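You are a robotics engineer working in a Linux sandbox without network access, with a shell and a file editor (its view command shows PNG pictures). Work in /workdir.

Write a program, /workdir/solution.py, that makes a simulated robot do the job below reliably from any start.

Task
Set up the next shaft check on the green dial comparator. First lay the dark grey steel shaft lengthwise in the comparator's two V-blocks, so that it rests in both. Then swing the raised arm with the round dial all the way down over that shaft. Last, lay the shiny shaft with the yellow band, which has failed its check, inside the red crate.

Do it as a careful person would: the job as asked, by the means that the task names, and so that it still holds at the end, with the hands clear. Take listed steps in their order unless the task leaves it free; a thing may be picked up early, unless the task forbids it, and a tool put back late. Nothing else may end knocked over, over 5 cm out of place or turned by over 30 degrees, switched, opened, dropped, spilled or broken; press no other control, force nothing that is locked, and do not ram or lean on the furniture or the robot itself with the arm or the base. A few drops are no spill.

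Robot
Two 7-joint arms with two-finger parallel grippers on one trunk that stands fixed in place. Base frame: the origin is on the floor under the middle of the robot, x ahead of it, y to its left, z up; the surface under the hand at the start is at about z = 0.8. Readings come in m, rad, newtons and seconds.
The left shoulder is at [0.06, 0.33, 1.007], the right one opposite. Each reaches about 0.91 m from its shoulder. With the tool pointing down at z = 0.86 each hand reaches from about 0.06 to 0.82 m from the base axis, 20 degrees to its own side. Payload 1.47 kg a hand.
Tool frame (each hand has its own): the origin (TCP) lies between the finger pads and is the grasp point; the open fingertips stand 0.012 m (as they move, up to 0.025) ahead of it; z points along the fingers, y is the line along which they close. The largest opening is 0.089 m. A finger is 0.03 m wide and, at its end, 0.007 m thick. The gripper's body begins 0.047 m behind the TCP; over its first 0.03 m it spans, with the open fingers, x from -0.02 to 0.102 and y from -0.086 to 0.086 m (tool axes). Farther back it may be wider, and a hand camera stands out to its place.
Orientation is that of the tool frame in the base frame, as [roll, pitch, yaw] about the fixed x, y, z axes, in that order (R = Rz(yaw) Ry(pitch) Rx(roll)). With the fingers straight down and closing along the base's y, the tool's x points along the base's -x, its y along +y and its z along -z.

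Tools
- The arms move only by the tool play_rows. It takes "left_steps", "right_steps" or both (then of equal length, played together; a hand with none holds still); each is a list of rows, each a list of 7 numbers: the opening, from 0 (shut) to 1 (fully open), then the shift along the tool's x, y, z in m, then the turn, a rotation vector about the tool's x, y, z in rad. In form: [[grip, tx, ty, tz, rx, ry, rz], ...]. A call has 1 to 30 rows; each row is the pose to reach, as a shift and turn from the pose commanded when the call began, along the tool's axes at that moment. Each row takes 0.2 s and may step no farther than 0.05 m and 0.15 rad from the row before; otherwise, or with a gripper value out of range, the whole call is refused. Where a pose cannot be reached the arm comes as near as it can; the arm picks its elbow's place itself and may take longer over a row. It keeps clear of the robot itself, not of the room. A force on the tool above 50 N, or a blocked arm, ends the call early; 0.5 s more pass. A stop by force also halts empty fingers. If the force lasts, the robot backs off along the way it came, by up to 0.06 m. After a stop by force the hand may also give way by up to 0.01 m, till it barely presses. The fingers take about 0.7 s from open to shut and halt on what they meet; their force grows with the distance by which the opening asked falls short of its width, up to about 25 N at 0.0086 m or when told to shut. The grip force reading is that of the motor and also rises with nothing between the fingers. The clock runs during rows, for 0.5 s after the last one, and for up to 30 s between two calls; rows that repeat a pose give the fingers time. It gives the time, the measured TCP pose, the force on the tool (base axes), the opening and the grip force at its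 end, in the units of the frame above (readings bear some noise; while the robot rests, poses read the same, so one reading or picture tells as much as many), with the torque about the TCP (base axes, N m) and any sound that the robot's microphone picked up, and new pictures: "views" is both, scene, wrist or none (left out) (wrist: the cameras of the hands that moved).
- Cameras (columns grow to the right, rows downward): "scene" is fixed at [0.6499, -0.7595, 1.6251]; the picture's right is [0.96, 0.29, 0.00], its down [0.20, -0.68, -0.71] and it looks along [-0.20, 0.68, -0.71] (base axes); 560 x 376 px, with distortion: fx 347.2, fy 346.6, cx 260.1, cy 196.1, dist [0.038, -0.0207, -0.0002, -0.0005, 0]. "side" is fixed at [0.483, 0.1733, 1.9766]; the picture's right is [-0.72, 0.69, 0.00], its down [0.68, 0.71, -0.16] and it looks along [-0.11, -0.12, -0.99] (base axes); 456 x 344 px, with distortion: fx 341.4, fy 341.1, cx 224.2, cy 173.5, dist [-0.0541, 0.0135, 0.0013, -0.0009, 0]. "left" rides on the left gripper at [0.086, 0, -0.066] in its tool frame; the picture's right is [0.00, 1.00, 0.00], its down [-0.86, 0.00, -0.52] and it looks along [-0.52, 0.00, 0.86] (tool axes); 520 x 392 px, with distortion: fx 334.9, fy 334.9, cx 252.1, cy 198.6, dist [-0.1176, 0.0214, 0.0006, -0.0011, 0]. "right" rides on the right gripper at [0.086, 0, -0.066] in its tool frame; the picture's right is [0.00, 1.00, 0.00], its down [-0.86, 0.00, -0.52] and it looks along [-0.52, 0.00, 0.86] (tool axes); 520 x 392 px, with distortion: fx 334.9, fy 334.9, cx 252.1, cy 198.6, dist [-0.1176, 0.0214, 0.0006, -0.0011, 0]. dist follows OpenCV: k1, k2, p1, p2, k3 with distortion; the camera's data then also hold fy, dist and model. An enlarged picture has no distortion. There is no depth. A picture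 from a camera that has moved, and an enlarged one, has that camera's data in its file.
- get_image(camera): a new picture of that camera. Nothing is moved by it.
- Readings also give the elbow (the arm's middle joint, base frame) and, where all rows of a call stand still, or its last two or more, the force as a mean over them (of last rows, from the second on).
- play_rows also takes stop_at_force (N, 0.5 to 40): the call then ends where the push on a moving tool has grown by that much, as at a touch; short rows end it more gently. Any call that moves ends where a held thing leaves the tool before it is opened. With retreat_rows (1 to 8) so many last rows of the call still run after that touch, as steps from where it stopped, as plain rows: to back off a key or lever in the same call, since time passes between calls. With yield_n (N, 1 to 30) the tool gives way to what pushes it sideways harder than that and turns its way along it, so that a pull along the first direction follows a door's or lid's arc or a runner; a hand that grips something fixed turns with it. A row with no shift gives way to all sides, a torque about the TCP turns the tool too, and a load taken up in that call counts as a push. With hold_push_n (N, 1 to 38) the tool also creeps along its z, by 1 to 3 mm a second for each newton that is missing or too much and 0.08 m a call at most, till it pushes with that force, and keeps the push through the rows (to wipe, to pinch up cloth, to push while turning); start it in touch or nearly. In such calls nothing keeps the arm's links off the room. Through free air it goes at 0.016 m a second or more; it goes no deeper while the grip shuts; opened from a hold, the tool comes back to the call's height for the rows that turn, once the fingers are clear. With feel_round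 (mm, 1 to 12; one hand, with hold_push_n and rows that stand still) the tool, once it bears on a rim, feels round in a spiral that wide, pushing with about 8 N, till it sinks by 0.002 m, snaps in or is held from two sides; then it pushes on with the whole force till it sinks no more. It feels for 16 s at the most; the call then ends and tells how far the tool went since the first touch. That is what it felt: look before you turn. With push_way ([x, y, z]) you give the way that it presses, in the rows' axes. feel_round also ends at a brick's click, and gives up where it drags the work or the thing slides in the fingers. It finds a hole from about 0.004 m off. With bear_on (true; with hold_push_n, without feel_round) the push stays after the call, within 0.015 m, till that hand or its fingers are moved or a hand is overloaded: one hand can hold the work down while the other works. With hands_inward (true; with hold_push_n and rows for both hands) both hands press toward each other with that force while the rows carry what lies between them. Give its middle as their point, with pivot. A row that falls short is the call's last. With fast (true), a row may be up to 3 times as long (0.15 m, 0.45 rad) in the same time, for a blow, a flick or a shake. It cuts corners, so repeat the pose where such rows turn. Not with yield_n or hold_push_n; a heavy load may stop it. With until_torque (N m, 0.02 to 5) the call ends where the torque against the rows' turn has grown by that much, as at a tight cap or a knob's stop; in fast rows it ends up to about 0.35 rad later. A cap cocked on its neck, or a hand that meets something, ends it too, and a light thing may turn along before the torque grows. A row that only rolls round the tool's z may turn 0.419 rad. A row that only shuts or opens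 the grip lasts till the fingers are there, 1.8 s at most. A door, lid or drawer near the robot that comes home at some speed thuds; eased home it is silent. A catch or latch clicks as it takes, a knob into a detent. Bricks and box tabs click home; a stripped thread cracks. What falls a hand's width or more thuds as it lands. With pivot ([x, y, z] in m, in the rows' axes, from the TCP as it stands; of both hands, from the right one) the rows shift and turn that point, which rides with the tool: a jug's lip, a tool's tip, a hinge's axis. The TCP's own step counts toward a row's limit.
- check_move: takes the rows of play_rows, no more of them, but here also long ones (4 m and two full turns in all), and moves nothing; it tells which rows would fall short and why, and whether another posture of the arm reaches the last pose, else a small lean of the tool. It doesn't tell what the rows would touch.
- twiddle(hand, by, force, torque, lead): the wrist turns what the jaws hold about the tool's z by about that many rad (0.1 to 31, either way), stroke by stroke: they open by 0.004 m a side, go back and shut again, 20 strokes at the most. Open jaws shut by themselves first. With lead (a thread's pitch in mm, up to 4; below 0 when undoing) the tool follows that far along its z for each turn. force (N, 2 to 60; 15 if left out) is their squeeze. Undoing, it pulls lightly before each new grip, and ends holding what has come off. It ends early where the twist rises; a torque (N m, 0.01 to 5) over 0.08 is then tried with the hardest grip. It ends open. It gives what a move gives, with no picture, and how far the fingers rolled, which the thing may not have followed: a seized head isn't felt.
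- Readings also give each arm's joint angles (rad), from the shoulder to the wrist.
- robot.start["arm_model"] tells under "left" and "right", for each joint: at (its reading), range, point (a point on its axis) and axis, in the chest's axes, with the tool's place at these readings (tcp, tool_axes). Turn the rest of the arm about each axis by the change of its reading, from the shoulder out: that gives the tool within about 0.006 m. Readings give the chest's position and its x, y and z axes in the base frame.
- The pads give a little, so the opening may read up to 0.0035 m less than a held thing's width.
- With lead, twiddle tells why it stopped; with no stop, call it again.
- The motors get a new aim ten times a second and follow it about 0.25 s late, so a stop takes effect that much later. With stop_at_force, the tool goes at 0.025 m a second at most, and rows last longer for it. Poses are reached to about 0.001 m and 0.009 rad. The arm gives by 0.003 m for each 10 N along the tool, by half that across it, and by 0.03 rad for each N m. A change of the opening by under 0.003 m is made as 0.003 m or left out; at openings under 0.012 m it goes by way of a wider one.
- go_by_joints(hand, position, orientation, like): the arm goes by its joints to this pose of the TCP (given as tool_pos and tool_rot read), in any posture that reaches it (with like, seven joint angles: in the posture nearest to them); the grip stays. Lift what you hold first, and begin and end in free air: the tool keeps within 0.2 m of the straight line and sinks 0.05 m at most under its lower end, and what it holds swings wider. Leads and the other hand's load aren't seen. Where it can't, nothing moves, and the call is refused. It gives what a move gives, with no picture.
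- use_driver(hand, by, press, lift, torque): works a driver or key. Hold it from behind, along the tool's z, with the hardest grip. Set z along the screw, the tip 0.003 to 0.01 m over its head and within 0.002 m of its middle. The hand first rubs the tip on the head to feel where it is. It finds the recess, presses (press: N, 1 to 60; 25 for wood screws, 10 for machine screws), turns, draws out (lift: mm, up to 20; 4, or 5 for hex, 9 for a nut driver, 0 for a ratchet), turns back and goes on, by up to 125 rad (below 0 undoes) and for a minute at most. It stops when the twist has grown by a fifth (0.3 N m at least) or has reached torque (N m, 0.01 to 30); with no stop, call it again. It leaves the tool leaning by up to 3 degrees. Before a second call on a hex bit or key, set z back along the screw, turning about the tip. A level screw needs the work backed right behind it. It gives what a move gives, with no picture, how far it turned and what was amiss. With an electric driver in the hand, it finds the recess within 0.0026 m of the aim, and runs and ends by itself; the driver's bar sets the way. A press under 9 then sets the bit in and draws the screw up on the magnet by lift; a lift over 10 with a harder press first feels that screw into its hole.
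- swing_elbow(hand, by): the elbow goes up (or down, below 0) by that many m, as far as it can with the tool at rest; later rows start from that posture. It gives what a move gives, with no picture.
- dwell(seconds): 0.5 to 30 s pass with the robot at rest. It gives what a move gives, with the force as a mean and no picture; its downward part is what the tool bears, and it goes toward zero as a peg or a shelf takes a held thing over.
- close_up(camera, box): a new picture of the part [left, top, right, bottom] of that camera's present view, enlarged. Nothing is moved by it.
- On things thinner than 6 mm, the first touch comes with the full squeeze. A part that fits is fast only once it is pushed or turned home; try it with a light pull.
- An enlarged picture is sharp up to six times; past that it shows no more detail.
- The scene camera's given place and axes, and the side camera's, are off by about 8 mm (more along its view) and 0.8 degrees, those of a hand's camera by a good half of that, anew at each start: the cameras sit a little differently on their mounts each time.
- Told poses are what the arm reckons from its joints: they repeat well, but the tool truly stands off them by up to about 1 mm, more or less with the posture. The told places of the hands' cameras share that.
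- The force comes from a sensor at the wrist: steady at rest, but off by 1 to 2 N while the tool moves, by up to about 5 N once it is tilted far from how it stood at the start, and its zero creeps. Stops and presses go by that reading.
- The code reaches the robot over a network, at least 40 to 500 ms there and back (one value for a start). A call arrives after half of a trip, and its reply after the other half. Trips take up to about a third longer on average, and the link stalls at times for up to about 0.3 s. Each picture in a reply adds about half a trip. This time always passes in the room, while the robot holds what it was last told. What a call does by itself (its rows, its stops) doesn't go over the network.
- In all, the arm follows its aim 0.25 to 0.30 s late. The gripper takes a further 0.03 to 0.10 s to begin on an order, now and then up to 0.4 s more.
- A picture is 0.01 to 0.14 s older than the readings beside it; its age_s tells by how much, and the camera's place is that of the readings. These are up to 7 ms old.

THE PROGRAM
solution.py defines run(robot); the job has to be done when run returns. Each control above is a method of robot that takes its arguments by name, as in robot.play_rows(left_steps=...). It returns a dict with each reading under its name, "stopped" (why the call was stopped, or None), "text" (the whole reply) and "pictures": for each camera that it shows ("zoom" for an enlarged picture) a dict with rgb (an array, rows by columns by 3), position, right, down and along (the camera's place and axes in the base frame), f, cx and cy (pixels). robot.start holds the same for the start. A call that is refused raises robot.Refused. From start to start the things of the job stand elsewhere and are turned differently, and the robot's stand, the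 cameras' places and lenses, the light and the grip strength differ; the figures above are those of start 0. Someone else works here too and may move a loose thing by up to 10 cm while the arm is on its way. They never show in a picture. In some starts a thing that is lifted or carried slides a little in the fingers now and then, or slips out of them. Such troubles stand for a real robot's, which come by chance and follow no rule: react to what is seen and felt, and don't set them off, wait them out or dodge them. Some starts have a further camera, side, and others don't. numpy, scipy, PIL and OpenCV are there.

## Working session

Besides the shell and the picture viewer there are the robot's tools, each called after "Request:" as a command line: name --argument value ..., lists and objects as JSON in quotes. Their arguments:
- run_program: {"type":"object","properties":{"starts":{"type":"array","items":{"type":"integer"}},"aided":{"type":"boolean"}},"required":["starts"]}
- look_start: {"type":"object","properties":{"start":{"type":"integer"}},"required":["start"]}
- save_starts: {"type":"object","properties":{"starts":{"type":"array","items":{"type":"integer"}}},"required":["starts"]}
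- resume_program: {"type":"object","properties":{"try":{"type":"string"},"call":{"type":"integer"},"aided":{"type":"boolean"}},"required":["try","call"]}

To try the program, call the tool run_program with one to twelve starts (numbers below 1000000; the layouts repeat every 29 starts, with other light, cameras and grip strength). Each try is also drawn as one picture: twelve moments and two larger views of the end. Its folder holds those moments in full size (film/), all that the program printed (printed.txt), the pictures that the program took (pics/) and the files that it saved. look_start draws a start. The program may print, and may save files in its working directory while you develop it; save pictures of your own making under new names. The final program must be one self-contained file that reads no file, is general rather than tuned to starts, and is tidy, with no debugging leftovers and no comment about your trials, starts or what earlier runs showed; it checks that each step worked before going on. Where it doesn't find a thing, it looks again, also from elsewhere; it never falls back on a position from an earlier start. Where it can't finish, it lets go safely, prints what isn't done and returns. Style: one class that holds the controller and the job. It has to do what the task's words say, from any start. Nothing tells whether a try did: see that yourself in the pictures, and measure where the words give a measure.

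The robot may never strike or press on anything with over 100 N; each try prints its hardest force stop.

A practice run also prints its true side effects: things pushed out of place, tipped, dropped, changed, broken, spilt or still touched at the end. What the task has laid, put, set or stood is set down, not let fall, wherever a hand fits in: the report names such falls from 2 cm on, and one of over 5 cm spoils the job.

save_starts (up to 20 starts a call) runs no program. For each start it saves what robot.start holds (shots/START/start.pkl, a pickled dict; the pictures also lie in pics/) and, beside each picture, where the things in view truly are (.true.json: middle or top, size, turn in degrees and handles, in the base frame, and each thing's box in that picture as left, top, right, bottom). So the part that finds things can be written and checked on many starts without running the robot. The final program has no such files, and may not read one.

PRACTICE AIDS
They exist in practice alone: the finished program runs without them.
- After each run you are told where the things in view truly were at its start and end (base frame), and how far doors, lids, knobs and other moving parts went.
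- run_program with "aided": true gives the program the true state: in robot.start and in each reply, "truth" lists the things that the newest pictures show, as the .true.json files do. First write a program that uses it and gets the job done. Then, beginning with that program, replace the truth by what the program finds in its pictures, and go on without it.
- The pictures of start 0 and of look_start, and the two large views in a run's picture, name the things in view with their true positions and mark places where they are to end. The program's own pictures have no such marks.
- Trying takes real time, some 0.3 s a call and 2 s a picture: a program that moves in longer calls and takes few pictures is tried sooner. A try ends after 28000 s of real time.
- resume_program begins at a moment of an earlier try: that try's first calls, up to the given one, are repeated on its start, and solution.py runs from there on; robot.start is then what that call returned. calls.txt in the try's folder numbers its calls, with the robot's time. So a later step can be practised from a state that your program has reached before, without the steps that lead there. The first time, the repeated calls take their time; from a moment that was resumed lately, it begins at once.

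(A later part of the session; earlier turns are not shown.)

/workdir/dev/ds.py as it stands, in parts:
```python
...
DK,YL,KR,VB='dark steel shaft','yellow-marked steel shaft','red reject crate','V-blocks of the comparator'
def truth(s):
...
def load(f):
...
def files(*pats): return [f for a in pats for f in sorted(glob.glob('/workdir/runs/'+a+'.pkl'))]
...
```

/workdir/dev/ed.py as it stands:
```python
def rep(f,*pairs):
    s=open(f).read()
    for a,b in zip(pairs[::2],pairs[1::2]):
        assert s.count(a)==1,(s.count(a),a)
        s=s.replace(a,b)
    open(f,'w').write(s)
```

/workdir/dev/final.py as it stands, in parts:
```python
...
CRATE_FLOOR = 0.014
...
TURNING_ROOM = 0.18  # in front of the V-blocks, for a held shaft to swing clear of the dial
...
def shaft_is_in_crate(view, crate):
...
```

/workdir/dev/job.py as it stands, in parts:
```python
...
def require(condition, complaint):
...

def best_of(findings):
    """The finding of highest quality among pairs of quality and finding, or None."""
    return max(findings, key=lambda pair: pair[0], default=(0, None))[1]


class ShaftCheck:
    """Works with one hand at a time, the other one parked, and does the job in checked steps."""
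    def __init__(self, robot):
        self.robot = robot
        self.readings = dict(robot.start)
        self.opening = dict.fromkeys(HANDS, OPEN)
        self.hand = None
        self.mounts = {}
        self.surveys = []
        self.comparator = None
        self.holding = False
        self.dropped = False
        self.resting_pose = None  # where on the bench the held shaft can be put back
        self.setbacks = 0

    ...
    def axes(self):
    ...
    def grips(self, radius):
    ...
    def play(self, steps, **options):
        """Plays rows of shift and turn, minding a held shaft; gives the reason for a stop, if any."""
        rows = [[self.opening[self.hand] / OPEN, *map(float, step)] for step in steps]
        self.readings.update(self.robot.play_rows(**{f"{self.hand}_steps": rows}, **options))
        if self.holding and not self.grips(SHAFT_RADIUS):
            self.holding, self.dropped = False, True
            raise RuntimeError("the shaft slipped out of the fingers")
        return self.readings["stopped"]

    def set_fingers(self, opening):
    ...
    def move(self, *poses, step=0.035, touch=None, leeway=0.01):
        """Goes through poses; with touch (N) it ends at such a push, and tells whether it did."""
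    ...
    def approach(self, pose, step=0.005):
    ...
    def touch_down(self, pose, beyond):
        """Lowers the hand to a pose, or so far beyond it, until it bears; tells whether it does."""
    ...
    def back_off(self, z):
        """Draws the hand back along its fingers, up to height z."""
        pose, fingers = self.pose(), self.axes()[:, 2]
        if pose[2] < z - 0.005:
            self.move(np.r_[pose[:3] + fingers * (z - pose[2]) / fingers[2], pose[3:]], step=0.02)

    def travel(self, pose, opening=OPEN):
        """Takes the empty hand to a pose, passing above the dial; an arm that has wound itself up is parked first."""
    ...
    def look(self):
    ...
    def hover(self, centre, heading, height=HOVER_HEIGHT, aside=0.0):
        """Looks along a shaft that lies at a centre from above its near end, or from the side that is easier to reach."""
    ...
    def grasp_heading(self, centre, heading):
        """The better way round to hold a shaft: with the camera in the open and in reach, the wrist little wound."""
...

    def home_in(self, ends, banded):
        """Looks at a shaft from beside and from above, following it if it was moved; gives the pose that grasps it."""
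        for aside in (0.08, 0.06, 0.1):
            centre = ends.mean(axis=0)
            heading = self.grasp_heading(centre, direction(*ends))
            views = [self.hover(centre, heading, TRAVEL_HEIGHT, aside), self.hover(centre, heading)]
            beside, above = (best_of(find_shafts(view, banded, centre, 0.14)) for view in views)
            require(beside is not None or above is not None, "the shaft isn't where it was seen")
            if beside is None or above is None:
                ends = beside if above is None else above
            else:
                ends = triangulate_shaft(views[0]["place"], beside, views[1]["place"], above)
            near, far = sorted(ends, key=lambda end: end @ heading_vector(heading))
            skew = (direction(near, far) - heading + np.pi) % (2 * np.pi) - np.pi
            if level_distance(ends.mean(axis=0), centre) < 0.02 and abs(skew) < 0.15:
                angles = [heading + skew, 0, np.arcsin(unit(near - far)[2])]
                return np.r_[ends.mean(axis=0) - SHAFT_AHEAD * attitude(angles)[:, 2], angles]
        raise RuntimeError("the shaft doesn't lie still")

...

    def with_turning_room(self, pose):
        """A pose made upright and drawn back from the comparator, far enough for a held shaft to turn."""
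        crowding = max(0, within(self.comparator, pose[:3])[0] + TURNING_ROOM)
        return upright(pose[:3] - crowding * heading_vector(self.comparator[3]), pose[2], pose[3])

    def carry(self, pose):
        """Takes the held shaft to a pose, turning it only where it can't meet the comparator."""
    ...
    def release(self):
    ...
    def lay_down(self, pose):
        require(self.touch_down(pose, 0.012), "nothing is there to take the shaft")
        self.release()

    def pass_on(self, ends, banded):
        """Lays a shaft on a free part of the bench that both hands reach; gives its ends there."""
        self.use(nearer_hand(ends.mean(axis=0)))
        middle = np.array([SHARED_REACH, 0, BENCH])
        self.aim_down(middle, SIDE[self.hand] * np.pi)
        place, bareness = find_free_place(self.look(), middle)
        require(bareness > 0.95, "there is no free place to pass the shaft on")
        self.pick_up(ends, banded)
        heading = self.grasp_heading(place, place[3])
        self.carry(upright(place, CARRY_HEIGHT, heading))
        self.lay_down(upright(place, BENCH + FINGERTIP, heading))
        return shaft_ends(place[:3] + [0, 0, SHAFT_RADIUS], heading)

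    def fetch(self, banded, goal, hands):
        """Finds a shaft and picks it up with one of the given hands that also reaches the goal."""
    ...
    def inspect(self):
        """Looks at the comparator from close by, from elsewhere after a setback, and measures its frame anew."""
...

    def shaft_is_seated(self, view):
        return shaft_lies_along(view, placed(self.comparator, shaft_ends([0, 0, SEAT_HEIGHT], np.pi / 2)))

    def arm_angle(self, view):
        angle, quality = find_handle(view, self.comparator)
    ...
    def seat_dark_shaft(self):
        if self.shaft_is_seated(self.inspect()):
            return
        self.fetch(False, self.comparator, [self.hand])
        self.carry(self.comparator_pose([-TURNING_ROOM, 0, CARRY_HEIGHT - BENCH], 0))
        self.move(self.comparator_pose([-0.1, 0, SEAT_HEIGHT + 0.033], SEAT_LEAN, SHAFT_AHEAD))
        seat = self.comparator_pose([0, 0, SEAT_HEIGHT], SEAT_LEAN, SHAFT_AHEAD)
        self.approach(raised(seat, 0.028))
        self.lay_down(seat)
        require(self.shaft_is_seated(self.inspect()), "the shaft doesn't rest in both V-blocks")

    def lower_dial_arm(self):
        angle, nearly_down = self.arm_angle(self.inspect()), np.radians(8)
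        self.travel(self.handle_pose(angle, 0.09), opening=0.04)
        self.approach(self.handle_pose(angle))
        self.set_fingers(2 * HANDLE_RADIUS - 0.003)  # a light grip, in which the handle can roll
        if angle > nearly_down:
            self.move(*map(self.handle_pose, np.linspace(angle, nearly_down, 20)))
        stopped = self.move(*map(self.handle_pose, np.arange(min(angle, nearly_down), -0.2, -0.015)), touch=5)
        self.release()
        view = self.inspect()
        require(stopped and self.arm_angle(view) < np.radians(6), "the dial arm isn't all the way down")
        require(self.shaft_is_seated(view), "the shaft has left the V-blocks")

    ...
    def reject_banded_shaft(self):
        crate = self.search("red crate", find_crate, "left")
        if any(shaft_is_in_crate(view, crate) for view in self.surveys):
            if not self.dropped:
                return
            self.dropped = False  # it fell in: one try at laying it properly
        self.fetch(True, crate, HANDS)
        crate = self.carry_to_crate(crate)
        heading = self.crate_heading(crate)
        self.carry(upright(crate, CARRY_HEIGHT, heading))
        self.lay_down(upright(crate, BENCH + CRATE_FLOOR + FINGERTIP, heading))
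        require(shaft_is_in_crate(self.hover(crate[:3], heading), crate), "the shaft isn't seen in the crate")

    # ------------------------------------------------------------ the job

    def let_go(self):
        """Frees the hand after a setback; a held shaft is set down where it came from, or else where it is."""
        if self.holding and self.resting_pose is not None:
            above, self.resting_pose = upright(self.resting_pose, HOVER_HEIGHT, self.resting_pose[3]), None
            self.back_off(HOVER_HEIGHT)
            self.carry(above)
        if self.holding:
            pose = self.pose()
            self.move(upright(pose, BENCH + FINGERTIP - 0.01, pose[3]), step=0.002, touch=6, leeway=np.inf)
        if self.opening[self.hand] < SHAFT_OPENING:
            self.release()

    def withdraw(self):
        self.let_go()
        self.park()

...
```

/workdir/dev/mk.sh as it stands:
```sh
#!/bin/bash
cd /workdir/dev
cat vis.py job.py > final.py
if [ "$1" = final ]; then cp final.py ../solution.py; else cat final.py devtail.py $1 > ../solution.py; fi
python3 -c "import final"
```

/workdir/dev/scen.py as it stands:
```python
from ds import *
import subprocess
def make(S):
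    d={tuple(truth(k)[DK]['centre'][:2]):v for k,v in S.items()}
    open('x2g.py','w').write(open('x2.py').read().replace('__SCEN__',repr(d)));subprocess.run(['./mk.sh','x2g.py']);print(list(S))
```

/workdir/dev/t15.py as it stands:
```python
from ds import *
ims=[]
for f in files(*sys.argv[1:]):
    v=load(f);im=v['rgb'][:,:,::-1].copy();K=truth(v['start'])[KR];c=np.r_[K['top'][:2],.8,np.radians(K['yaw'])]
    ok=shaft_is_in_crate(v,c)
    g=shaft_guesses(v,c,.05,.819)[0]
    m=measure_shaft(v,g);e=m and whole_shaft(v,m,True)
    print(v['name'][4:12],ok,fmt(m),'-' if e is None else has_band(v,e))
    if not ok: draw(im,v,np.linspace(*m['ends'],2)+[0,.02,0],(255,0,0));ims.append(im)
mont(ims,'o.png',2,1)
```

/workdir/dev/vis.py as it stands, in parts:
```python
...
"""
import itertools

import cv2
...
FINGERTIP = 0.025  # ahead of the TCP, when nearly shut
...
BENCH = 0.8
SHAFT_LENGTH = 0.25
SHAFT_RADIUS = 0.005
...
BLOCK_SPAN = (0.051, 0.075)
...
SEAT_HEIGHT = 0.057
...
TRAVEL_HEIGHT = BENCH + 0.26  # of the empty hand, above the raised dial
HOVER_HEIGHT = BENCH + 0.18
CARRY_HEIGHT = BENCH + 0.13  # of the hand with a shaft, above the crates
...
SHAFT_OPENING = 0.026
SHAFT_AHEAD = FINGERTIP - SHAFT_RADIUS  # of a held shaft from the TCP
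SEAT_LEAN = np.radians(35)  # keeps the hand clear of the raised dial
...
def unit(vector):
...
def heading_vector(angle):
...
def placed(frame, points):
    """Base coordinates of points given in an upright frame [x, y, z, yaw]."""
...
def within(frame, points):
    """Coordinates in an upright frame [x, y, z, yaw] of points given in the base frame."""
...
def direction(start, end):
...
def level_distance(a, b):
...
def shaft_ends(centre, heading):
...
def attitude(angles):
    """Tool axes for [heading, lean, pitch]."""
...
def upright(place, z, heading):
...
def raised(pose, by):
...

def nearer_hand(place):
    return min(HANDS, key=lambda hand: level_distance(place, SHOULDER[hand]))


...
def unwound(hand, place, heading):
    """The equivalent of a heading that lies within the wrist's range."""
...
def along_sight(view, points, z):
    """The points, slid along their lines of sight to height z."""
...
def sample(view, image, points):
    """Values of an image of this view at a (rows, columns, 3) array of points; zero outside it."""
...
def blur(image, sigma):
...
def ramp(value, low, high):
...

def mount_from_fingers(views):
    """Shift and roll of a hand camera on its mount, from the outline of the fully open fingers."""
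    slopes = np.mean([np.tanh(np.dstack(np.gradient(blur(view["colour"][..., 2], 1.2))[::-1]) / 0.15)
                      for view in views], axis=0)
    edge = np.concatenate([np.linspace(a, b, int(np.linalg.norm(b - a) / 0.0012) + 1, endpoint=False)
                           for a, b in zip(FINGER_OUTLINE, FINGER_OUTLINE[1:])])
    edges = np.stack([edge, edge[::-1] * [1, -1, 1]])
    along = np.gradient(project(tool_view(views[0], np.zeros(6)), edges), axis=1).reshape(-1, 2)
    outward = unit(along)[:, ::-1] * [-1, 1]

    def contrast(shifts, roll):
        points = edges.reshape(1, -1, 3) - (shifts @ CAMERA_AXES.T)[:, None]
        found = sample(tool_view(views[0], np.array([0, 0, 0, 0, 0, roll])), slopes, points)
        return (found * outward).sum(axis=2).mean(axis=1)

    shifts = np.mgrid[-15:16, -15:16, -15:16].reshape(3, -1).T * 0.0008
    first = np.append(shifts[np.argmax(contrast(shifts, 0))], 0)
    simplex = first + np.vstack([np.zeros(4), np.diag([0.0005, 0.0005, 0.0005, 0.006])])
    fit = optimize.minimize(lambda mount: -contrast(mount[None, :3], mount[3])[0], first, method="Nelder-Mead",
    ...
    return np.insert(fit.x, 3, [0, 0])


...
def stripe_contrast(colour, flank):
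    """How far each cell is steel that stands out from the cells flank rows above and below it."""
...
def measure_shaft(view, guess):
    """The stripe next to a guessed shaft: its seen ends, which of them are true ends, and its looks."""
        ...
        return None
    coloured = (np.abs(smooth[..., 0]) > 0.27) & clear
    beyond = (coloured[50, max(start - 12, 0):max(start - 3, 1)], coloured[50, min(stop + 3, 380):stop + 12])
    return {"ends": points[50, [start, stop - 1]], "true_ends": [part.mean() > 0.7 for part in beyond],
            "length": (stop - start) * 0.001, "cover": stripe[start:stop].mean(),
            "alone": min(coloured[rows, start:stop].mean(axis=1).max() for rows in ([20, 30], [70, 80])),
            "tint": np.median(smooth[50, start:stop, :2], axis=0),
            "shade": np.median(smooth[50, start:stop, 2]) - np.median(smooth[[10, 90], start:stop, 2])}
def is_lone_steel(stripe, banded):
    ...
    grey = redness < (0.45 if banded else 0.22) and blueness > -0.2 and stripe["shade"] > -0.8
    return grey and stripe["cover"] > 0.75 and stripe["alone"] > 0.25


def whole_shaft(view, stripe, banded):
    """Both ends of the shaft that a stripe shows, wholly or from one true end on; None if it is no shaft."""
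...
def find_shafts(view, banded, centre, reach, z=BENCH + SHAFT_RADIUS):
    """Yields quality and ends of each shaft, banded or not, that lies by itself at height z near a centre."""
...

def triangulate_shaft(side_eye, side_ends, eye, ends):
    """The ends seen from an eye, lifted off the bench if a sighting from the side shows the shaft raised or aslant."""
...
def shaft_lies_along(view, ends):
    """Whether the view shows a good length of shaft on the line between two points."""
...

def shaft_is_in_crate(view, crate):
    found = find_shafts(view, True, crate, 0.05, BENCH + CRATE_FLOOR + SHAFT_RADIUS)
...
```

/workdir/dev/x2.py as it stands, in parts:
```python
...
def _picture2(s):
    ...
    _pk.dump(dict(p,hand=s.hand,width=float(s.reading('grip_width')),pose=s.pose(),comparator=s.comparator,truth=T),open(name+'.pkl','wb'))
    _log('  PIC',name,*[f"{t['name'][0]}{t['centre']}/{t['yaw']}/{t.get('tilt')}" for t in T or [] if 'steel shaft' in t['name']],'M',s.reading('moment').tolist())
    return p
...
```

```bash
cd /workdir/dev && cat > e4.py <<'E'
from ed import rep
import re
s=open('vis.py').read()
a=s.index('def triangulate_shaft');b=s.index('def shaft_is_in_crate')
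s=s[:a]+'''def triangulate_shaft(view, ends, other, banded):
    """The ends found in one view, lifted off the bench if the other view shows that shaft raised or aslant."""
    lifts = np.mgrid[-10:45, -10:45].reshape(2, -1).T * 0.003
    lines = np.array([along_sight(view, ends, ends[:, 2] + lift) for lift in lifts])
    points = np.linspace(lines[:, 0], lines[:, 1], 60, axis=1)
    across = unit(np.cross(points - other["place"], np.diff(lines, axis=1)))
    colour = np.array([sample(other, blur(other["colour"], 1.5), points + side * 0.009 * across) for side in (-1, 0, 1)])
    score = (np.tanh(stripe_contrast(colour, 1)[1] / 0.4) * sample(other, other["clear"], points)).mean(axis=1)
    lift = lifts[score >= 0.95 * score.max()].mean(axis=0)
    if score.max() > 0.2 and lift.min() > -0.012 and lift.max() > 0.01:
        stripe = measure_shaft(view, along_sight(view, ends, ends[:, 2] + lift))
        lifted = stripe and whole_shaft(view, stripe, banded)
        if lifted is not None:
            return lifted
    return ends


def stripe_along(view, ends):
    """The stripe, if the view shows a good length of shaft on the line between two points."""
    stripe = measure_shaft(view, ends)
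    if stripe is None or stripe["length"] < 0.11:
        return None
    astray = np.linalg.norm(np.cross(stripe["ends"] - ends[0], unit(ends[1] - ends[0])), axis=1)
    return stripe if astray.max() < 0.007 else None


def seat_shift(view, comparator):
    """How far, at least, the shaft in the V-blocks is shifted from their middle; infinite if none lies there."""
    stripe = stripe_along(view, placed(comparator, shaft_ends([0, 0, SEAT_HEIGHT], np.pi / 2)))
    if stripe is None:
        return np.inf
    near, far = within(comparator, stripe["ends"])[:, 1]
    return min(max(0, far - SHAFT_LENGTH / 2), near + SHAFT_LENGTH / 2)


'''+s[b:]
open('vis.py','w').write(s)
rep('vis.py','''    coloured = (np.abs(smooth[..., 0]) > 0.27) & clear
''','''
    def flanked_by(ground):
        return min((ground & clear)[side, start:stop].mean(axis=1).max() for side in ([20, 30], [70, 80]))

    coloured = (np.abs(smooth[..., 0]) > 0.27) & clear
''','''            "alone": min(coloured[rows, start:stop].mean(axis=1).max() for rows in ([20, 30], [70, 80])),
''','''            "alone": flanked_by(coloured), "on_plate": flanked_by(smooth[..., 0] < -0.08) > 0.85,
''','''and stripe["alone"] > 0.25
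''','''and (stripe["alone"] > 0.25 or stripe["on_plate"])
''','''def nearer_hand(place):''','''def backed(pose, z):
    """A pose drawn back along the fingers to height z."""
    fingers = attitude(pose[3:])[:, 2]
    return np.r_[pose[:3] + fingers * (z - pose[2]) / fingers[2], pose[3:]]


def nearer_hand(place):''')
s=open('job.py').read()
a=s.index('    def home_in');b=s.index('    def with_turning_room')
s=s[:a]+'''    def dial_nearness(self, place):
        """From 0, where an upright hand is clear of the raised dial, to 1 at the V-blocks."""
        x, y, _ = within(self.comparator, place)
        return ramp(x, -0.065, 0) * (abs(y) < 0.12)

    def grasp_pose(self, ends, heading):
        """The pose, roughly of this heading, that holds a shaft by its middle."""
        near, far = sorted(ends, key=lambda end: end @ heading_vector(heading))
        centre, heading = ends.mean(axis=0), heading + (direction(near, far) - heading + np.pi) % (2 * np.pi) - np.pi
        lean = SEAT_LEAN * self.dial_nearness(centre) * np.sin(heading - self.comparator[3])
        angles = [heading, lean * ramp(centre[2] - BENCH, 0.01, 0.03), np.arcsin(unit(near - far)[2])]
        return np.r_[centre - SHAFT_AHEAD * attitude(angles)[:, 2], angles]

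    def home_in(self, ends, banded):
        """Looks at a shaft from beside and from above, following it if it was moved; gives the pose that grasps it."""
        for aside in (0.08, 0.06, 0.1):
            centre = ends.mean(axis=0)
            heading = self.grasp_heading(centre, direction(*ends))
            beside = self.hover(centre, heading, TRAVEL_HEIGHT, aside)
            above = self.hover(centre, heading, TRAVEL_HEIGHT if self.dial_nearness(centre) else HOVER_HEIGHT)
            for view, other in ((above, beside), (beside, above)):
                ends = best_of(find_shafts(view, banded, centre, 0.14))
                if ends is not None:
                    break
            require(ends is not None, "the shaft isn't where it was seen")
            ends = triangulate_shaft(view, ends, other, banded)
            grasp = self.grasp_pose(ends, heading)
            if level_distance(ends.mean(axis=0), centre) < 0.02 and abs(grasp[3] - heading) < 0.15:
                return grasp
        raise RuntimeError("the shaft doesn't lie still")

    def pick_up(self, grasp):
        self.opening[self.hand] = SHAFT_OPENING
        self.move(backed(grasp, HOVER_HEIGHT))
        self.approach(backed(grasp, grasp[2] + 0.016))
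        ends = grasp[:3] + shaft_ends([0, 0, SHAFT_AHEAD], 0) @ attitude(grasp[3:]).T
        require(stripe_along(self.look(), ends), "the shaft isn't between the fingers")
        self.touch_down(grasp, 0.006)
        self.set_fingers(0)
        require(self.grips(SHAFT_RADIUS), "the fingers didn't close on the shaft")
        self.holding, self.dropped = True, False
        if self.resting_pose is None or grasp[2] < BENCH + FINGERTIP + 0.003:
            self.resting_pose = grasp
        self.back_off(max(CARRY_HEIGHT, grasp[2] + 0.08))

'''+s[b:]
a=s.index('    def let_go');b=s.index('    def withdraw')
s=s[:a]+'''    def let_go(self):
        """Frees the hand after a setback; a held shaft is set down where it came from, or else where it is."""
        if self.holding:
            with contextlib.suppress(RuntimeError, self.robot.Refused):
                self.back_off(HOVER_HEIGHT)
                place, heading = self.resting_pose[:3], self.resting_pose[3]
                self.carry(upright(place, HOVER_HEIGHT, unwound(self.hand, place, heading)))
        if self.holding:
            pose = self.pose()
            self.move(raised(pose, BENCH + FINGERTIP - 0.01 - pose[2]), step=0.002, touch=6, leeway=np.inf)
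        if self.opening[self.hand] < SHAFT_OPENING:
            self.release()

'''+s[b:]
open('job.py','w').write(s)
rep('vis.py','import itertools\n','import contextlib\nimport itertools\n')
rep('job.py','''        """Draws the hand back along its fingers, up to height z."""
        pose, fingers = self.pose(), self.axes()[:, 2]
        if pose[2] < z - 0.005:
            self.move(np.r_[pose[:3] + fingers * (z - pose[2]) / fingers[2], pose[3:]], step=0.02)
''','''        if self.pose()[2] < z - 0.005:
            self.move(backed(self.pose(), z), step=0.02)
''','''        self.pick_up(ends, banded)
        heading = self.grasp_heading(place''','''        self.pick_up(self.home_in(ends, banded))
        heading = self.grasp_heading(place''','''        self.pick_up(ends, banded)
''','''        self.pick_up(self.home_in(ends, banded))
''','''    def shaft_is_seated(self, view):
        return shaft_lies_along(view, placed(self.comparator, shaft_ends([0, 0, SEAT_HEIGHT], np.pi / 2)))

''','','''        if self.shaft_is_seated(self.inspect()):
            return
        self.fetch(False, self.comparator, [self.hand])
''','''        allowance = min(0.015 + 0.005 * self.setbacks, BLOCK_SPAN[0])
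        shift = seat_shift(self.inspect(), self.comparator)
        if shift == np.inf:
            self.fetch(False, self.comparator, [self.hand])
        elif abs(shift) > allowance or self.dropped:
            self.dropped = False  # it lies off centre or fell in, and is laid anew
            ends = placed(self.comparator, shaft_ends([0, np.clip(shift, -0.03, 0.03), SEAT_HEIGHT], np.pi / 2))
            self.pick_up(self.grasp_pose(ends, self.pose()[3]))
        else:
            return
''','''        require(self.shaft_is_seated(self.inspect()), "the shaft doesn't rest in both V-blocks")''',
'''        require(abs(seat_shift(self.inspect(), self.comparator)) < allowance, "the shaft isn't centred in the V-blocks")''',
'''        require(self.shaft_is_seated(view), "the shaft has left''','''        require(abs(seat_shift(view, self.comparator)) < BLOCK_SPAN[1], "the shaft has left''')
E
python3 e4.py; ./mk.sh; cat > t16.py <<'E'
from ds import *
from multiprocessing import Pool
def one(ab):
    vs=[load(ab[1]),load(ab[0])];p=vs[0]['p']['pose'];c=p[:3]+.07*heading_vector(p[3]);T=truth(vs[0]['start'])
    T.update({t['name']:t for t in vs[0]['p'].get('truth') or []})
    n=min((DK,YL),key=lambda n:level_distance(T[n]['centre'],c));o=[]
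    for v,w in (vs,vs[::-1]):
        e=max(find_shafts(v,n==YL,c,.14),key=lambda x:x[0],default=(0,None))[1]
        if e is None: o.append(None);continue
        t=triangulate_shaft(v,e,w,n==YL);o.append((((t.mean(0)-T[n]['centre'])*1e3).round().astype(int).tolist(),((t[:,2]-.805)*1e3).round().astype(int).tolist()))
    return vs[0]['name'],n[0],o
if __name__=='__main__':
    fs=files(*sys.argv[1:]);R=Pool(2).map(one,list(zip(fs[::2],fs[1::2])));print(len(R))
    for r in R:
        if any(x is None or any(x[1]) or np.abs(x[0]).max()>5 for x in r[2]): print(*r)
E
time OMP_NUM_THREADS=1 OPENBLAS_NUM_THREADS=1 python3 t16.py '01[1234]*/??_homein'
```

```text
83
011s142/19_homein d [None, None]
013s216045/15_homein y [([1, 2, 0], [0, 0]), None]
014s22/13_homein d [([0, 1, 1], [2, 14]), ([2, 1, 0], [-2, 16])]
014s22/26_homein y [None, ([-3, 0, 5], [95, 18])]
014s22/28_homein y [([-3, 2, 4], [93, 18]), ([-1, -3, 6], [96, 20])]
014s22/30_homein y [([-17, 28, -52], [0, 0]), ([-3, 2, 3], [93, 18])]
014s28/06_homein d [([-1, 0, 0], [0, 0]), None]
014s3/32_homein y [None, ([-1, 2, 2], [80, 18])]
014s3/34_homein y [None, ([-1, 2, 1], [80, 16])]
014s3/52_homein y [None, ([-1, 1, 2], [82, 17])]
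014s3/54_homein y [None, ([-1, 1, 3], [83, 16])]
014s3/72_homein y [None, ([-1, 2, 3], [81, 19])]
014s3/74_homein y [None, ([-1, 2, 3], [82, 17])]
014s3/80_homein y [None, ([-1, 2, 3], [82, 18])]
014s3/82_homein y [None, ([-1, 1, 2], [83, 15])]
014s3/88_homein y [None, ([-1, 3, 1], [79, 17])]
014s3/90_homein y [None, ([-1, 1, 3], [84, 17])]
014s3/96_homein y [None, ([-1, 3, 1], [79, 17])]
014s3/98_homein y [None, ([-1, 2, 2], [82, 17])]
real	1m35.270s
user	2m55.612s
sys	0m5.119s
```

```bash
cd /workdir/dev && cat > e5.py <<'E'
from ed import rep
rep('job.py','''            for view, other in ((above, beside), (beside, above)):
                ends = best_of(find_shafts(view, banded, centre, 0.14))
                if ends is not None:
                    break
            require(ends is not None, "the shaft isn't where it was seen")
            ends = triangulate_shaft(view, ends, other, banded)
''','''            ends = locate_shaft(above, beside, banded, centre)
            require(ends is not None, "the shaft isn't where it was seen")
''','''def best_of(findings):
    """The finding of highest quality among pairs of quality and finding, or None."""
    return max(findings, key=lambda pair: pair[0], default=(0, None))[1]


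''','')
rep('vis.py','''def stripe_along(view, ends):''','''def locate_shaft(above, beside, banded, centre):
    """Ends of the shaft near a centre, from two views of which at least one shows it whole; else None."""
    found = []
    for view, other in ((above, beside), (beside, above)):
        ends = best_of(find_shafts(view, banded, centre, 0.14))
        if ends is not None:
            found.append(triangulate_shaft(view, ends, other, banded))
    return max(found, key=lambda ends: ends[:, 2].max() > BENCH + 2 * SHAFT_RADIUS, default=None)


def stripe_along(view, ends):''','''def mount_from_fingers(views):''','''def best_of(findings):
    """The finding of highest quality among pairs of quality and finding, or None."""
    return max(findings, key=lambda pair: pair[0], default=(0, None))[1]


def mount_from_fingers(views):''')
E
python3 e5.py; sed -i "s/ if 'steel shaft' in t\['name'\]\]/ if t['name'][:2] in('da','ye')]/" x2.py; python3 -c "
from scen import make
make({5:[('drop','seat','approach<seat',.55),('drop','reject','carry<reject',.99)],
 21:[('grasp',False,.06,0),('drop','reject','carry<carry_to',.85)],
 3:[('drop','seat','approach<seat',.8),('drop','reject','carry<reject',.5)],
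 19:[('drop','seat','approach<seat',.4),('drop','reject','carry<carry_to',.7)]})"
```

```text
[5, 21, 3, 19]
```

Request:
run_program --starts '[5,21,3,19]' --aided true

```text
start 5: the program ran to its end; ended at 538 s after 217 calls; force stops 0; side effects: shaft was dropped, not set down; yellow-marked steel shaft was let fall 8 cm into its place; picture: runs/015_start5/film.png
truly, at the start (base frame, m): dark steel shaft middle [0.477, -0.154, 0.805], turned 60.0 degrees; V-blocks of the comparator top [0.625, -0.13, 0.852], turned -90.0 degrees; dial arm middle [0.716, -0.134, 0.976], turned to 75.0 degrees (shut 0.0, open 100.0); yellow-marked steel shaft middle [0.381, -0.125, 0.805], turned -95.0 degrees; red reject crate top [0.421, 0.424, 0.814], turned -103.0 degrees; dial plunger middle [0.663, -0.13, 0.975], slid to -0.0 (shut 0.0, open 0.008); 8 mm GO ring gauge middle [0.585, 0.065, 0.805], turned -103.0 degrees; 10 mm GO ring gauge middle [0.585, 0.145, 0.805], turned -78.0 degrees
truly, at the end (base frame, m): dark steel shaft middle [0.625, -0.13, 0.857], turned -90.0 degrees; V-blocks of the comparator top [0.625, -0.13, 0.852], turned -90.0 degrees; dial arm middle [0.638, -0.134, 0.925], turned to -0.0 degrees (shut 0.0, open 100.0); yellow-marked steel shaft middle [0.421, 0.427, 0.819], turned -78.0 degrees; red reject crate top [0.421, 0.424, 0.814], turned -103.0 degrees; reject crate middle [0.421, 0.424, 0.837], turned -103.0 degrees
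truly, parts that move: dial arm turns from 0 (shut) to 100 (open) degrees: 75 at the start, -0 to 75 on the way, -0 at the end; dial plunger slides from 0 (shut) to 8 (open) mm: -0 at the start, -0 to 2.5 on the way, 2.5 at the end; sliding jaw of the caliper slides from 0 (shut) to 130 (open) mm: 20 at the start, 20 to 20 on the way, 20 at the end; lid of the gauge case turns from 0 (shut) to 105 (open) degrees: -0 at the start, -0 to -0 on the way, -0 at the end; dial needle turns from 0 (shut) to 576 (open) degrees: -0.1 at the start, -0.1 to 180.4 on the way, 180.4 at the end; left bench drawer slides from 0 (shut) to 340 (open) mm: 0 at the start, 0 to 0 on the way, 0 at the end
Setback: the shaft slipped out of the fingers.
Setback: the shaft slipped out of the fingers.
Setback: the shaft isn't seen in the crate.
Setback: the shaft isn't seen in the crate.
All three steps are done.

start 21: the program ran to its end; ended at 376 s after 145 calls; force stops 0; side effects: none; picture: runs/015_start21/film.png
truly, at the start (base frame, m): dark steel shaft middle [0.43, -0.185, 0.805], turned 105.0 degrees; V-blocks of the comparator top [0.575, -0.18, 0.852], turned -90.0 degrees; dial arm middle [0.666, -0.184, 0.976], turned to 75.0 degrees (shut 0.0, open 100.0); yellow-marked steel shaft middle [0.272, -0.282, 0.805], turned -65.0 degrees; red reject crate top [0.36, 0.15, 0.814], turned -90.0 degrees; dial plunger middle [0.613, -0.18, 0.975], slid to -0.0 (shut 0.0, open 0.008); reject crate middle [0.36, 0.15, 0.837], turned -90.0 degrees; dial needle middle [0.665, -0.18, 1.001], turned to -0.1 degrees (shut 0.0, open 576.0); 10 mm GO ring gauge middle [0.535, 0.095, 0.805], turned -78.0 degrees; 8 mm GO ring gauge middle [0.535, 0.015, 0.805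], turned -103.0 degrees; lid of the gauge case middle [0.679, 0.05, 0.824], turned to -0.0 degrees (shut 0.0, open 105.0); wooden gauge case middle [0.68, 0.05, 0.81], turned -90.0 degrees; steel shaft middle [0.651, 0.244, 0.805], turned -180.0 degrees
truly, at the end (base frame, m): dark steel shaft middle [0.575, -0.186, 0.857], turned -90.0 degrees; V-blocks of the comparator top [0.575, -0.18, 0.852], turned -90.0 degrees; dial arm middle [0.588, -0.184, 0.925], turned to -0.0 degrees (shut 0.0, open 100.0); yellow-marked steel shaft middle [0.362, 0.142, 0.819], turned -65.0 degrees; red reject crate top [0.36, 0.15, 0.814], turned -90.0 degrees
truly, parts that move: dial arm turns from 0 (shut) to 100 (open) degrees: 75 at the start, -0 to 75 on the way, -0 at the end; dial plunger slides from 0 (shut) to 8 (open) mm: -0 at the start, -0 to 2.5 on the way, 2.5 at the end; dial needle turns from 0 (shut) to 576 (open) degrees: -0.1 at the start, -0.1 to 180.4 on the way, 180.4 at the end; lid of the gauge case turns from 0 (shut) to 105 (open) degrees: -0 at the start, -0 to -0 on the way, -0 at the end; sliding jaw of the caliper slides from 0 (shut) to 130 (open) mm: 20 at the start, 20 to 20 on the way, 20 at the end
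Setback: the shaft isn't centred in the V-blocks.
Setback: the shaft isn't centred in the V-blocks.
Setback: the shaft slipped out of the fingers.
All three steps are done.

start 3: the program ran to its end; ended at 280 s after 124 calls; force stops 0; side effects: shaft was dropped, not set down; yellow-marked steel shaft was let fall 7 cm into its place; picture: runs/015_start3/film.png
truly, at the start (base frame, m): dark steel shaft middle [0.506, -0.192, 0.805], turned -71.0 degrees; V-blocks of the comparator top [0.625, -0.13, 0.852], turned -90.0 degrees; dial arm middle [0.716, -0.134, 0.976], turned to 75.0 degrees (shut 0.0, open 100.0); yellow-marked steel shaft middle [0.403, -0.203, 0.805], turned -81.0 degrees; red reject crate top [0.391, 0.205, 0.814], turned -104.0 degrees; dial plunger middle [0.663, -0.13, 0.975], slid to -0.0 (shut 0.0, open 0.008); reject crate middle [0.391, 0.205, 0.837], turned -104.0 degrees; dial needle middle [0.715, -0.13, 1.001], turned to -0.1 degrees (shut 0.0, open 576.0); 8 mm GO ring gauge middle [0.585, 0.065, 0.805], turned -103.0 degrees; 10 mm GO ring gauge middle [0.585, 0.145, 0.805], turned -78.0 degrees
truly, at the end (base frame, m): dark steel shaft middle [0.625, -0.131, 0.857], turned -90.0 degrees; V-blocks of the comparator top [0.625, -0.13, 0.852], turned -90.0 degrees; dial arm middle [0.638, -0.134, 0.925], turned to -0.0 degrees (shut 0.0, open 100.0); yellow-marked steel shaft middle [0.391, 0.197, 0.819], turned 101.0 degrees; red reject crate top [0.391, 0.205, 0.814], turned -104.0 degrees
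truly, parts that move: dial arm turns from 0 (shut) to 100 (open) degrees: 75 at the start, -0 to 75 on the way, -0 at the end; dial plunger slides from 0 (shut) to 8 (open) mm: -0 at the start, -0 to 2.5 on the way, 2.5 at the end; dial needle turns from 0 (shut) to 576 (open) degrees: -0.1 at the start, -0.1 to 180.4 on the way, 180.4 at the end; sliding jaw of the caliper slides from 0 (shut) to 130 (open) mm: 20 at the start, 20 to 20 on the way, 20 at the end; lid of the gauge case turns from 0 (shut) to 105 (open) degrees: -0 at the start, -0 to -0 on the way, -0 at the end
Setback: the shaft slipped out of the fingers.
Setback: the shaft slipped out of the fingers.
All three steps are done.

start 19: the program ran to its end; ended at 485 s after 177 calls; force stops 0; side effects: none; picture: runs/015_start19/film.png
truly, at the start (base frame, m): dark steel shaft middle [0.449, -0.112, 0.805], turned -104.0 degrees; V-blocks of the comparator top [0.575, -0.08, 0.852], turned -90.0 degrees; dial arm middle [0.666, -0.084, 0.976], turned to 75.0 degrees (shut 0.0, open 100.0); yellow-marked steel shaft middle [0.272, -0.158, 0.805], turned 62.0 degrees; red reject crate top [0.331, 0.255, 0.814], turned -70.0 degrees; dial plunger middle [0.613, -0.08, 0.975], slid to -0.0 (shut 0.0, open 0.008); reject crate middle [0.331, 0.255, 0.837], turned -70.0 degrees; 8 mm GO ring gauge middle [0.535, 0.115, 0.805], turned -103.0 degrees; 10 mm GO ring gauge middle [0.535, 0.195, 0.805], turned -78.0 degrees
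truly, at the end (base frame, m): dark steel shaft middle [0.525, -0.081, 0.805], turned -90.0 degrees; V-blocks of the comparator top [0.575, -0.08, 0.852], turned -90.0 degrees; dial arm middle [0.666, -0.084, 0.976], turned to 75.0 degrees (shut 0.0, open 100.0); yellow-marked steel shaft middle [0.272, -0.158, 0.805], turned 62.0 degrees; red reject crate top [0.331, 0.255, 0.814], turned -70.0 degrees
truly, parts that move: dial arm turns from 0 (shut) to 100 (open) degrees: 75 at the start, 75 to 75 on the way, 75 at the end; dial plunger slides from 0 (shut) to 8 (open) mm: -0 at the start, -0 to -0 on the way, -0 at the end; dial needle turns from 0 (shut) to 576 (open) degrees: -0.1 at the start, -0.1 to -0.1 on the way, -0.1 at the end; sliding jaw of the caliper slides from 0 (shut) to 130 (open) mm: 20 at the start, 20 to 20 on the way, 20 at the end; lid of the gauge case turns from 0 (shut) to 105 (open) degrees: -0 at the start, -0 to -0 on the way, -0 at the end
Setback: the shaft slipped out of the fingers.
Setback: the hand met something on its way.
Setback: the hand met something on its way.
Setback: the hand met something on its way.
Setback: the hand met something on its way.
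Setback: the hand met something on its way.
Setback: the hand met something on its way.
Setback: the hand met something on its way.
Not done: lay the dark shaft in the V-blocks; swing the dial arm down; lay the banded shaft in the red crate.
```

```bash
cd /workdir/dev && grep TOUCH ../runs/015_start19/log.txt | cut -c1-170 | tail -3; python3 t15.py '015_start5/*rejectbanded*'
```

```text
374.3 _play2<approach<pick_up r [0.524, -0.0813, 0.85] [-90.0, -0.0, -0.0] q [0.6, 0.3, -0.1, 2.0, 0.0, 0.8, -1.1] F [0.1, 0.2, 0.5] w 0.0256 0.0 TOUCH
429.1 _play2<approach<pick_up r [0.5237, -0.0802, 0.8499] [-90.0, -0.0, -0.0] q [-0.1, 0.4, 0.6, 2.0, -0.3, 0.9, -0.9] F [-0.3, 0.5, 0.7] w 0.0264 0.2 TOUCH
477.7 _play2<approach<pick_up r [0.5259, -0.0821, 0.8501] [-270.0, -0.0, 0.0] q [0.3, 0.3, 0.2, 2.0, -0.1, 0.8, 2.1] F [-0.8, -0.5, 1.5] w 0.0256 0.1 TOUCH
5/44_rej False true_ends=[1.0, 1.0] length=0.173 cover=0.995 alone=1.0 on_plate=0.0 tint=[0.287, -0.029] shade=-0.115 -
5/64_rej False true_ends=[1.0, 1.0] length=0.193 cover=0.974 alone=1.0 on_plate=0.0 tint=[0.269, -0.026] shade=-0.135 -
```

View /workdir/dev/o.png

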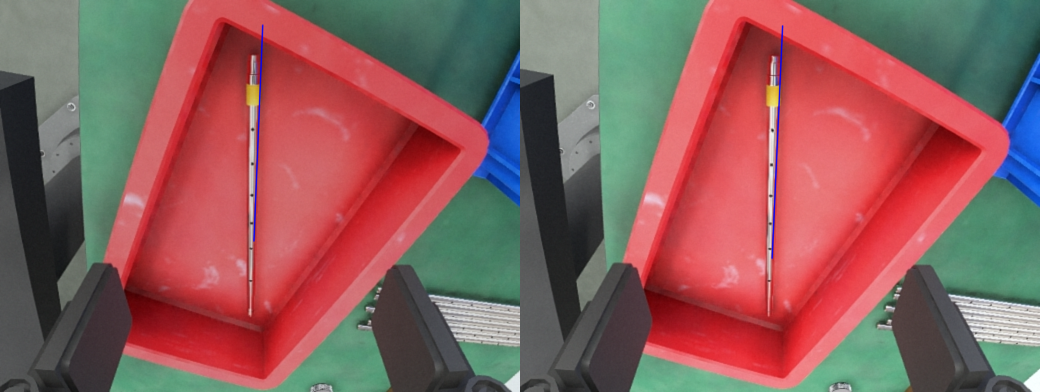

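```bash
cd /workdir/dev && cat > e6.py <<'E'
from ed import rep
rep('job.py','''        self.dropped = False
        self.resting_pose''','''        self.resting_pose''',
'self.holding, self.dropped = False, True','self.holding = False',
'self.holding, self.dropped = True, False','self.holding = True',
'''        if shift == np.inf:
            self.fetch(False, self.comparator, [self.hand])
        elif abs(shift) > allowance or self.dropped:
            self.dropped = False  # it lies off centre or fell in, and is laid anew
''','''        if abs(shift) < allowance:
            return
        if shift == np.inf:
            self.fetch(False, self.comparator, [self.hand])
        else:  # it lies there off centre: take it anew, between the blocks
''','''self.pose()[3]))
        else:
            return
''','''self.pose()[3]))
''','''            if not self.dropped:
                return
            self.dropped = False  # it fell in: one try at laying it properly
''','''            return
''','''        require(shaft_is_in_crate(self.hover(crate[:3], heading), crate), "the shaft isn't seen in the crate")
''','''        view, laid = self.hover(crate[:3], heading), shaft_ends(crate[:3] + [0, 0, CRATE_FLOOR + SHAFT_RADIUS], heading)
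        require(stripe_along(view, laid) or shaft_is_in_crate(view, crate), "the shaft isn't seen in the crate")
''','self.touch_down(pose, 0.012)','self.touch_down(pose, 0.01)',
'''    def pick_up(self, grasp):
''','''    def draw_clear(self, grasp):
        """Takes a shaft that lies tight against something by a free end, and slides it toward the open bench."""
        along, across = heading_vector(grasp[3]), heading_vector(grasp[3] + np.pi / 2)
        across *= np.copysign(0.035, across @ (placed(self.comparator, [-TURNING_ROOM, 0, 0]) - grasp[:3]))
        tips = [grasp[:3] + side * (SHAFT_LENGTH / 2 + 0.004) * along for side in (1, -1)]
        for tip in sorted(tips, key=lambda tip: -level_distance(tip, self.comparator)):
            self.travel(upright(tip, CARRY_HEIGHT, grasp[3]), SHAFT_OPENING)
            if not self.move(upright(tip, grasp[2] + 0.002, grasp[3]), step=0.003, touch=4):
                self.set_fingers(0)
                self.approach(upright(tip + across, grasp[2] + 0.002, grasp[3]))
                return

    def pick_up(self, grasp):
''','''        self.approach(backed(grasp, grasp[2] + 0.016))
''','''        blocked = self.move(backed(grasp, grasp[2] + 0.016), step=0.005, touch=4)
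''','''"the shaft isn't between the fingers")
''','''"the shaft isn't between the fingers")
        on_bench = grasp[2] < BENCH + FINGERTIP + 0.003
        if blocked and on_bench:
            self.draw_clear(grasp)
        require(not blocked, "the fingers found no room beside the shaft")
''','''        if self.resting_pose is None or grasp[2] < BENCH + FINGERTIP + 0.003:''','''        if on_bench or self.resting_pose is None:''')
E
python3 e6.py; python3 -c "
from scen import make
make({19:[('drop','seat','approach<seat',.4),('drop','reject','carry<carry_to',.7)],
 16:[('drop','seat','approach<seat',.3),('drop','reject','carry<carry_to',.6)],
 10:[('drop','seat','approach<seat',.65),('drop','reject','carry<carry_to',.75)],
 0:[('drop','seat','seat_dark',.9),('drop','reject','carry<pass_on',.5),('drop','reject','carry<carry_to',.8)]})"
```

```text
[19, 16, 10, 0]
```

Request:
run_program --starts '[19,16,10,0]' --aided true

```text
start 19: the program ran to its end; ended at 370 s after 148 calls; force stops 0; side effects: none; picture: runs/016_start19/film.png
truly, at the start (base frame, m): dark steel shaft middle [0.449, -0.112, 0.805], turned -104.0 degrees; V-blocks of the comparator top [0.575, -0.08, 0.852], turned -90.0 degrees; dial arm middle [0.666, -0.084, 0.976], turned to 75.0 degrees (shut 0.0, open 100.0); yellow-marked steel shaft middle [0.272, -0.158, 0.805], turned 62.0 degrees; red reject crate top [0.331, 0.255, 0.814], turned -70.0 degrees; dial plunger middle [0.613, -0.08, 0.975], slid to -0.0 (shut 0.0, open 0.008); reject crate middle [0.331, 0.255, 0.837], turned -70.0 degrees; 8 mm GO ring gauge middle [0.535, 0.115, 0.805], turned -103.0 degrees; 10 mm GO ring gauge middle [0.535, 0.195, 0.805], turned -78.0 degrees
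truly, at the end (base frame, m): dark steel shaft middle [0.575, -0.081, 0.857], turned 90.0 degrees; V-blocks of the comparator top [0.575, -0.08, 0.852], turned -90.0 degrees; dial arm middle [0.588, -0.084, 0.925], turned to -0.0 degrees (shut 0.0, open 100.0); yellow-marked steel shaft middle [0.331, 0.25, 0.819], turned -94.0 degrees; red reject crate top [0.331, 0.255, 0.814], turned -70.0 degrees
truly, parts that move: dial arm turns from 0 (shut) to 100 (open) degrees: 75 at the start, -0 to 75 on the way, -0 at the end; dial plunger slides from 0 (shut) to 8 (open) mm: -0 at the start, -0 to 2.5 on the way, 2.5 at the end; dial needle turns from 0 (shut) to 576 (open) degrees: -0.1 at the start, -0.1 to 180.4 on the way, 180.4 at the end; sliding jaw of the caliper slides from 0 (shut) to 130 (open) mm: 20 at the start, 20 to 20 on the way, 20 at the end; lid of the gauge case turns from 0 (shut) to 105 (open) degrees: -0 at the start, -0 to -0 on the way, -0 at the end
Setback: the shaft slipped out of the fingers.
Setback: the fingers found no room beside the shaft.
Setback: the shaft slipped out of the fingers.
All three steps are done.

start 16: the program ran to its end; ended at 364 s after 155 calls; force stops 0; side effects: none; picture: runs/016_start16/film.png
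truly, at the start (base frame, m): dark steel shaft middle [0.503, -0.125, 0.805], turned -86.0 degrees; V-blocks of the comparator top [0.625, -0.13, 0.852], turned -90.0 degrees; dial arm middle [0.716, -0.134, 0.976], turned to 75.0 degrees (shut 0.0, open 100.0); yellow-marked steel shaft middle [0.372, -0.153, 0.805], turned -112.0 degrees; red reject crate top [0.391, 0.208, 0.814], turned -7.0 degrees; reject crate middle [0.391, 0.208, 0.837], turned -7.0 degrees; dial plunger middle [0.663, -0.13, 0.975], slid to -0.0 (shut 0.0, open 0.008); 10 mm GO ring gauge middle [0.585, 0.145, 0.805], turned -78.0 degrees; 8 mm GO ring gauge middle [0.585, 0.065, 0.805], turned -103.0 degrees
truly, at the end (base frame, m): dark steel shaft middle [0.625, -0.131, 0.857], turned -90.0 degrees; V-blocks of the comparator top [0.625, -0.13, 0.852], turned -90.0 degrees; dial arm middle [0.638, -0.134, 0.925], turned to -0.0 degrees (shut 0.0, open 100.0); yellow-marked steel shaft middle [0.389, 0.21, 0.819], turned -31.0 degrees; red reject crate top [0.391, 0.208, 0.814], turned -7.0 degrees
truly, parts that move: dial arm turns from 0 (shut) to 100 (open) degrees: 75 at the start, -0 to 75 on the way, -0 at the end; dial plunger slides from 0 (shut) to 8 (open) mm: -0 at the start, -0 to 2.5 on the way, 2.5 at the end; dial needle turns from 0 (shut) to 576 (open) degrees: -0.1 at the start, -0.1 to 180.4 on the way, 180.4 at the end; sliding jaw of the caliper slides from 0 (shut) to 130 (open) mm: 20 at the start, 20 to 20 on the way, 20 at the end; lid of the gauge case turns from 0 (shut) to 105 (open) degrees: -0 at the start, -0 to -0 on the way, -0 at the end
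Setback: the shaft slipped out of the fingers.
Setback: the hand met something on its way.
Setback: the shaft slipped out of the fingers.
All three steps are done.

start 10: the program ran to its end; ended at 713 s after 262 calls; force stops 0; side effects: none; picture: runs/016_start10/film.png
truly, at the start (base frame, m): dark steel shaft middle [0.489, -0.182, 0.805], turned 75.0 degrees; V-blocks of the comparator top [0.575, -0.18, 0.852], turned -90.0 degrees; dial arm middle [0.666, -0.184, 0.976], turned to 75.0 degrees (shut 0.0, open 100.0); yellow-marked steel shaft middle [0.313, -0.307, 0.805], turned 107.0 degrees; red reject crate top [0.373, 0.168, 0.814], turned 84.0 degrees; reject crate middle [0.373, 0.168, 0.837], turned 84.0 degrees; 8 mm GO ring gauge middle [0.535, 0.015, 0.805], turned -103.0 degrees; 10 mm GO ring gauge middle [0.535, 0.095, 0.805], turned -78.0 degrees; dial plunger middle [0.613, -0.18, 0.975], slid to -0.0 (shut 0.0, open 0.008); dial needle middle [0.665, -0.18, 1.001], turned to -0.1 degrees (shut 0.0, open 576.0); lid of the gauge case middle [0.679, 0.05, 0.824], turned to -0.0 degrees (shut 0.0, open 105.0); wooden gauge case middle [0.68, 0.05, 0.81], turned -90.0 degrees; steel shaft middle [0.651, 0.244, 0.805], turned 180.0 degrees; steel shaft middle [0.659, 0.254, 0.805], turned 180.0 degrees
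truly, at the end (base frame, m): dark steel shaft middle [0.545, -0.179, 0.836], turned 90.0 degrees; V-blocks of the comparator top [0.575, -0.18, 0.852], turned -90.0 degrees; dial arm middle [0.666, -0.184, 0.976], turned to 75.0 degrees (shut 0.0, open 100.0); yellow-marked steel shaft middle [0.313, -0.307, 0.805], turned 107.0 degrees; red reject crate top [0.373, 0.168, 0.814], turned 84.0 degrees
truly, parts that move: dial arm turns from 0 (shut) to 100 (open) degrees: 75 at the start, 75 to 75 on the way, 75 at the end; dial plunger slides from 0 (shut) to 8 (open) mm: -0 at the start, -0 to -0 on the way, -0 at the end; dial needle turns from 0 (shut) to 576 (open) degrees: -0.1 at the start, -0.1 to -0.1 on the way, -0.1 at the end; lid of the gauge case turns from 0 (shut) to 105 (open) degrees: -0 at the start, -0 to -0 on the way, -0 at the end; sliding jaw of the caliper slides from 0 (shut) to 130 (open) mm: 20 at the start, 20 to 20 on the way, 20 at the end
Setback: the shaft slipped out of the fingers.
Setback: the shaft isn't where it was seen.
Setback: the shaft isn't where it was seen.
Setback: the shaft isn't where it was seen.
Setback: the shaft isn't where it was seen.
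Setback: the shaft isn't where it was seen.
Setback: the shaft isn't where it was seen.
Setback: the shaft isn't where it was seen.
Not done: lay the dark shaft in the V-blocks; swing the dial arm down; lay the banded shaft in the red crate.

start 0: the program ran to its end; ended at 370 s after 152 calls; force stops 0; side effects: none; picture: runs/016_start0/film.png
truly, at the start (base frame, m): dark steel shaft middle [0.384, 0.0, 0.805], turned -150.0 degrees; V-blocks of the comparator top [0.625, -0.18, 0.852], turned -90.0 degrees; dial arm middle [0.716, -0.184, 0.976], turned to 75.0 degrees (shut 0.0, open 100.0); yellow-marked steel shaft middle [0.346, -0.392, 0.805], turned 108.0 degrees; red reject crate top [0.389, 0.395, 0.814], turned -175.0 degrees; dial plunger middle [0.663, -0.18, 0.975], slid to -0.0 (shut 0.0, open 0.008)
truly, at the end (base frame, m): dark steel shaft middle [0.625, -0.18, 0.857], turned -90.0 degrees; V-blocks of the comparator top [0.625, -0.18, 0.852], turned -90.0 degrees; dial arm middle [0.638, -0.184, 0.925], turned to -0.0 degrees (shut 0.0, open 100.0); yellow-marked steel shaft middle [0.391, 0.396, 0.819], turned -19.0 degrees; red reject crate top [0.389, 0.395, 0.814], turned -175.0 degrees; reject crate middle [0.389, 0.395, 0.837], turned -175.0 degrees
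truly, parts that move: dial arm turns from 0 (shut) to 100 (open) degrees: 75 at the start, -0 to 75 on the way, -0 at the end; dial plunger slides from 0 (shut) to 8 (open) mm: -0 at the start, -0 to 2.5 on the way, 2.5 at the end; sliding jaw of the caliper slides from 0 (shut) to 130 (open) mm: 20 at the start, 20 to 20 on the way, 20 at the end; lid of the gauge case turns from 0 (shut) to 105 (open) degrees: -0 at the start, -0 to -0 on the way, -0 at the end; dial needle turns from 0 (shut) to 576 (open) degrees: -0.1 at the start, -0.1 to 180.4 on the way, 180.4 at the end
Setback: the shaft slipped out of the fingers.
Setback: the shaft slipped out of the fingers.
Setback: the shaft slipped out of the fingers.
All three steps are done.
```

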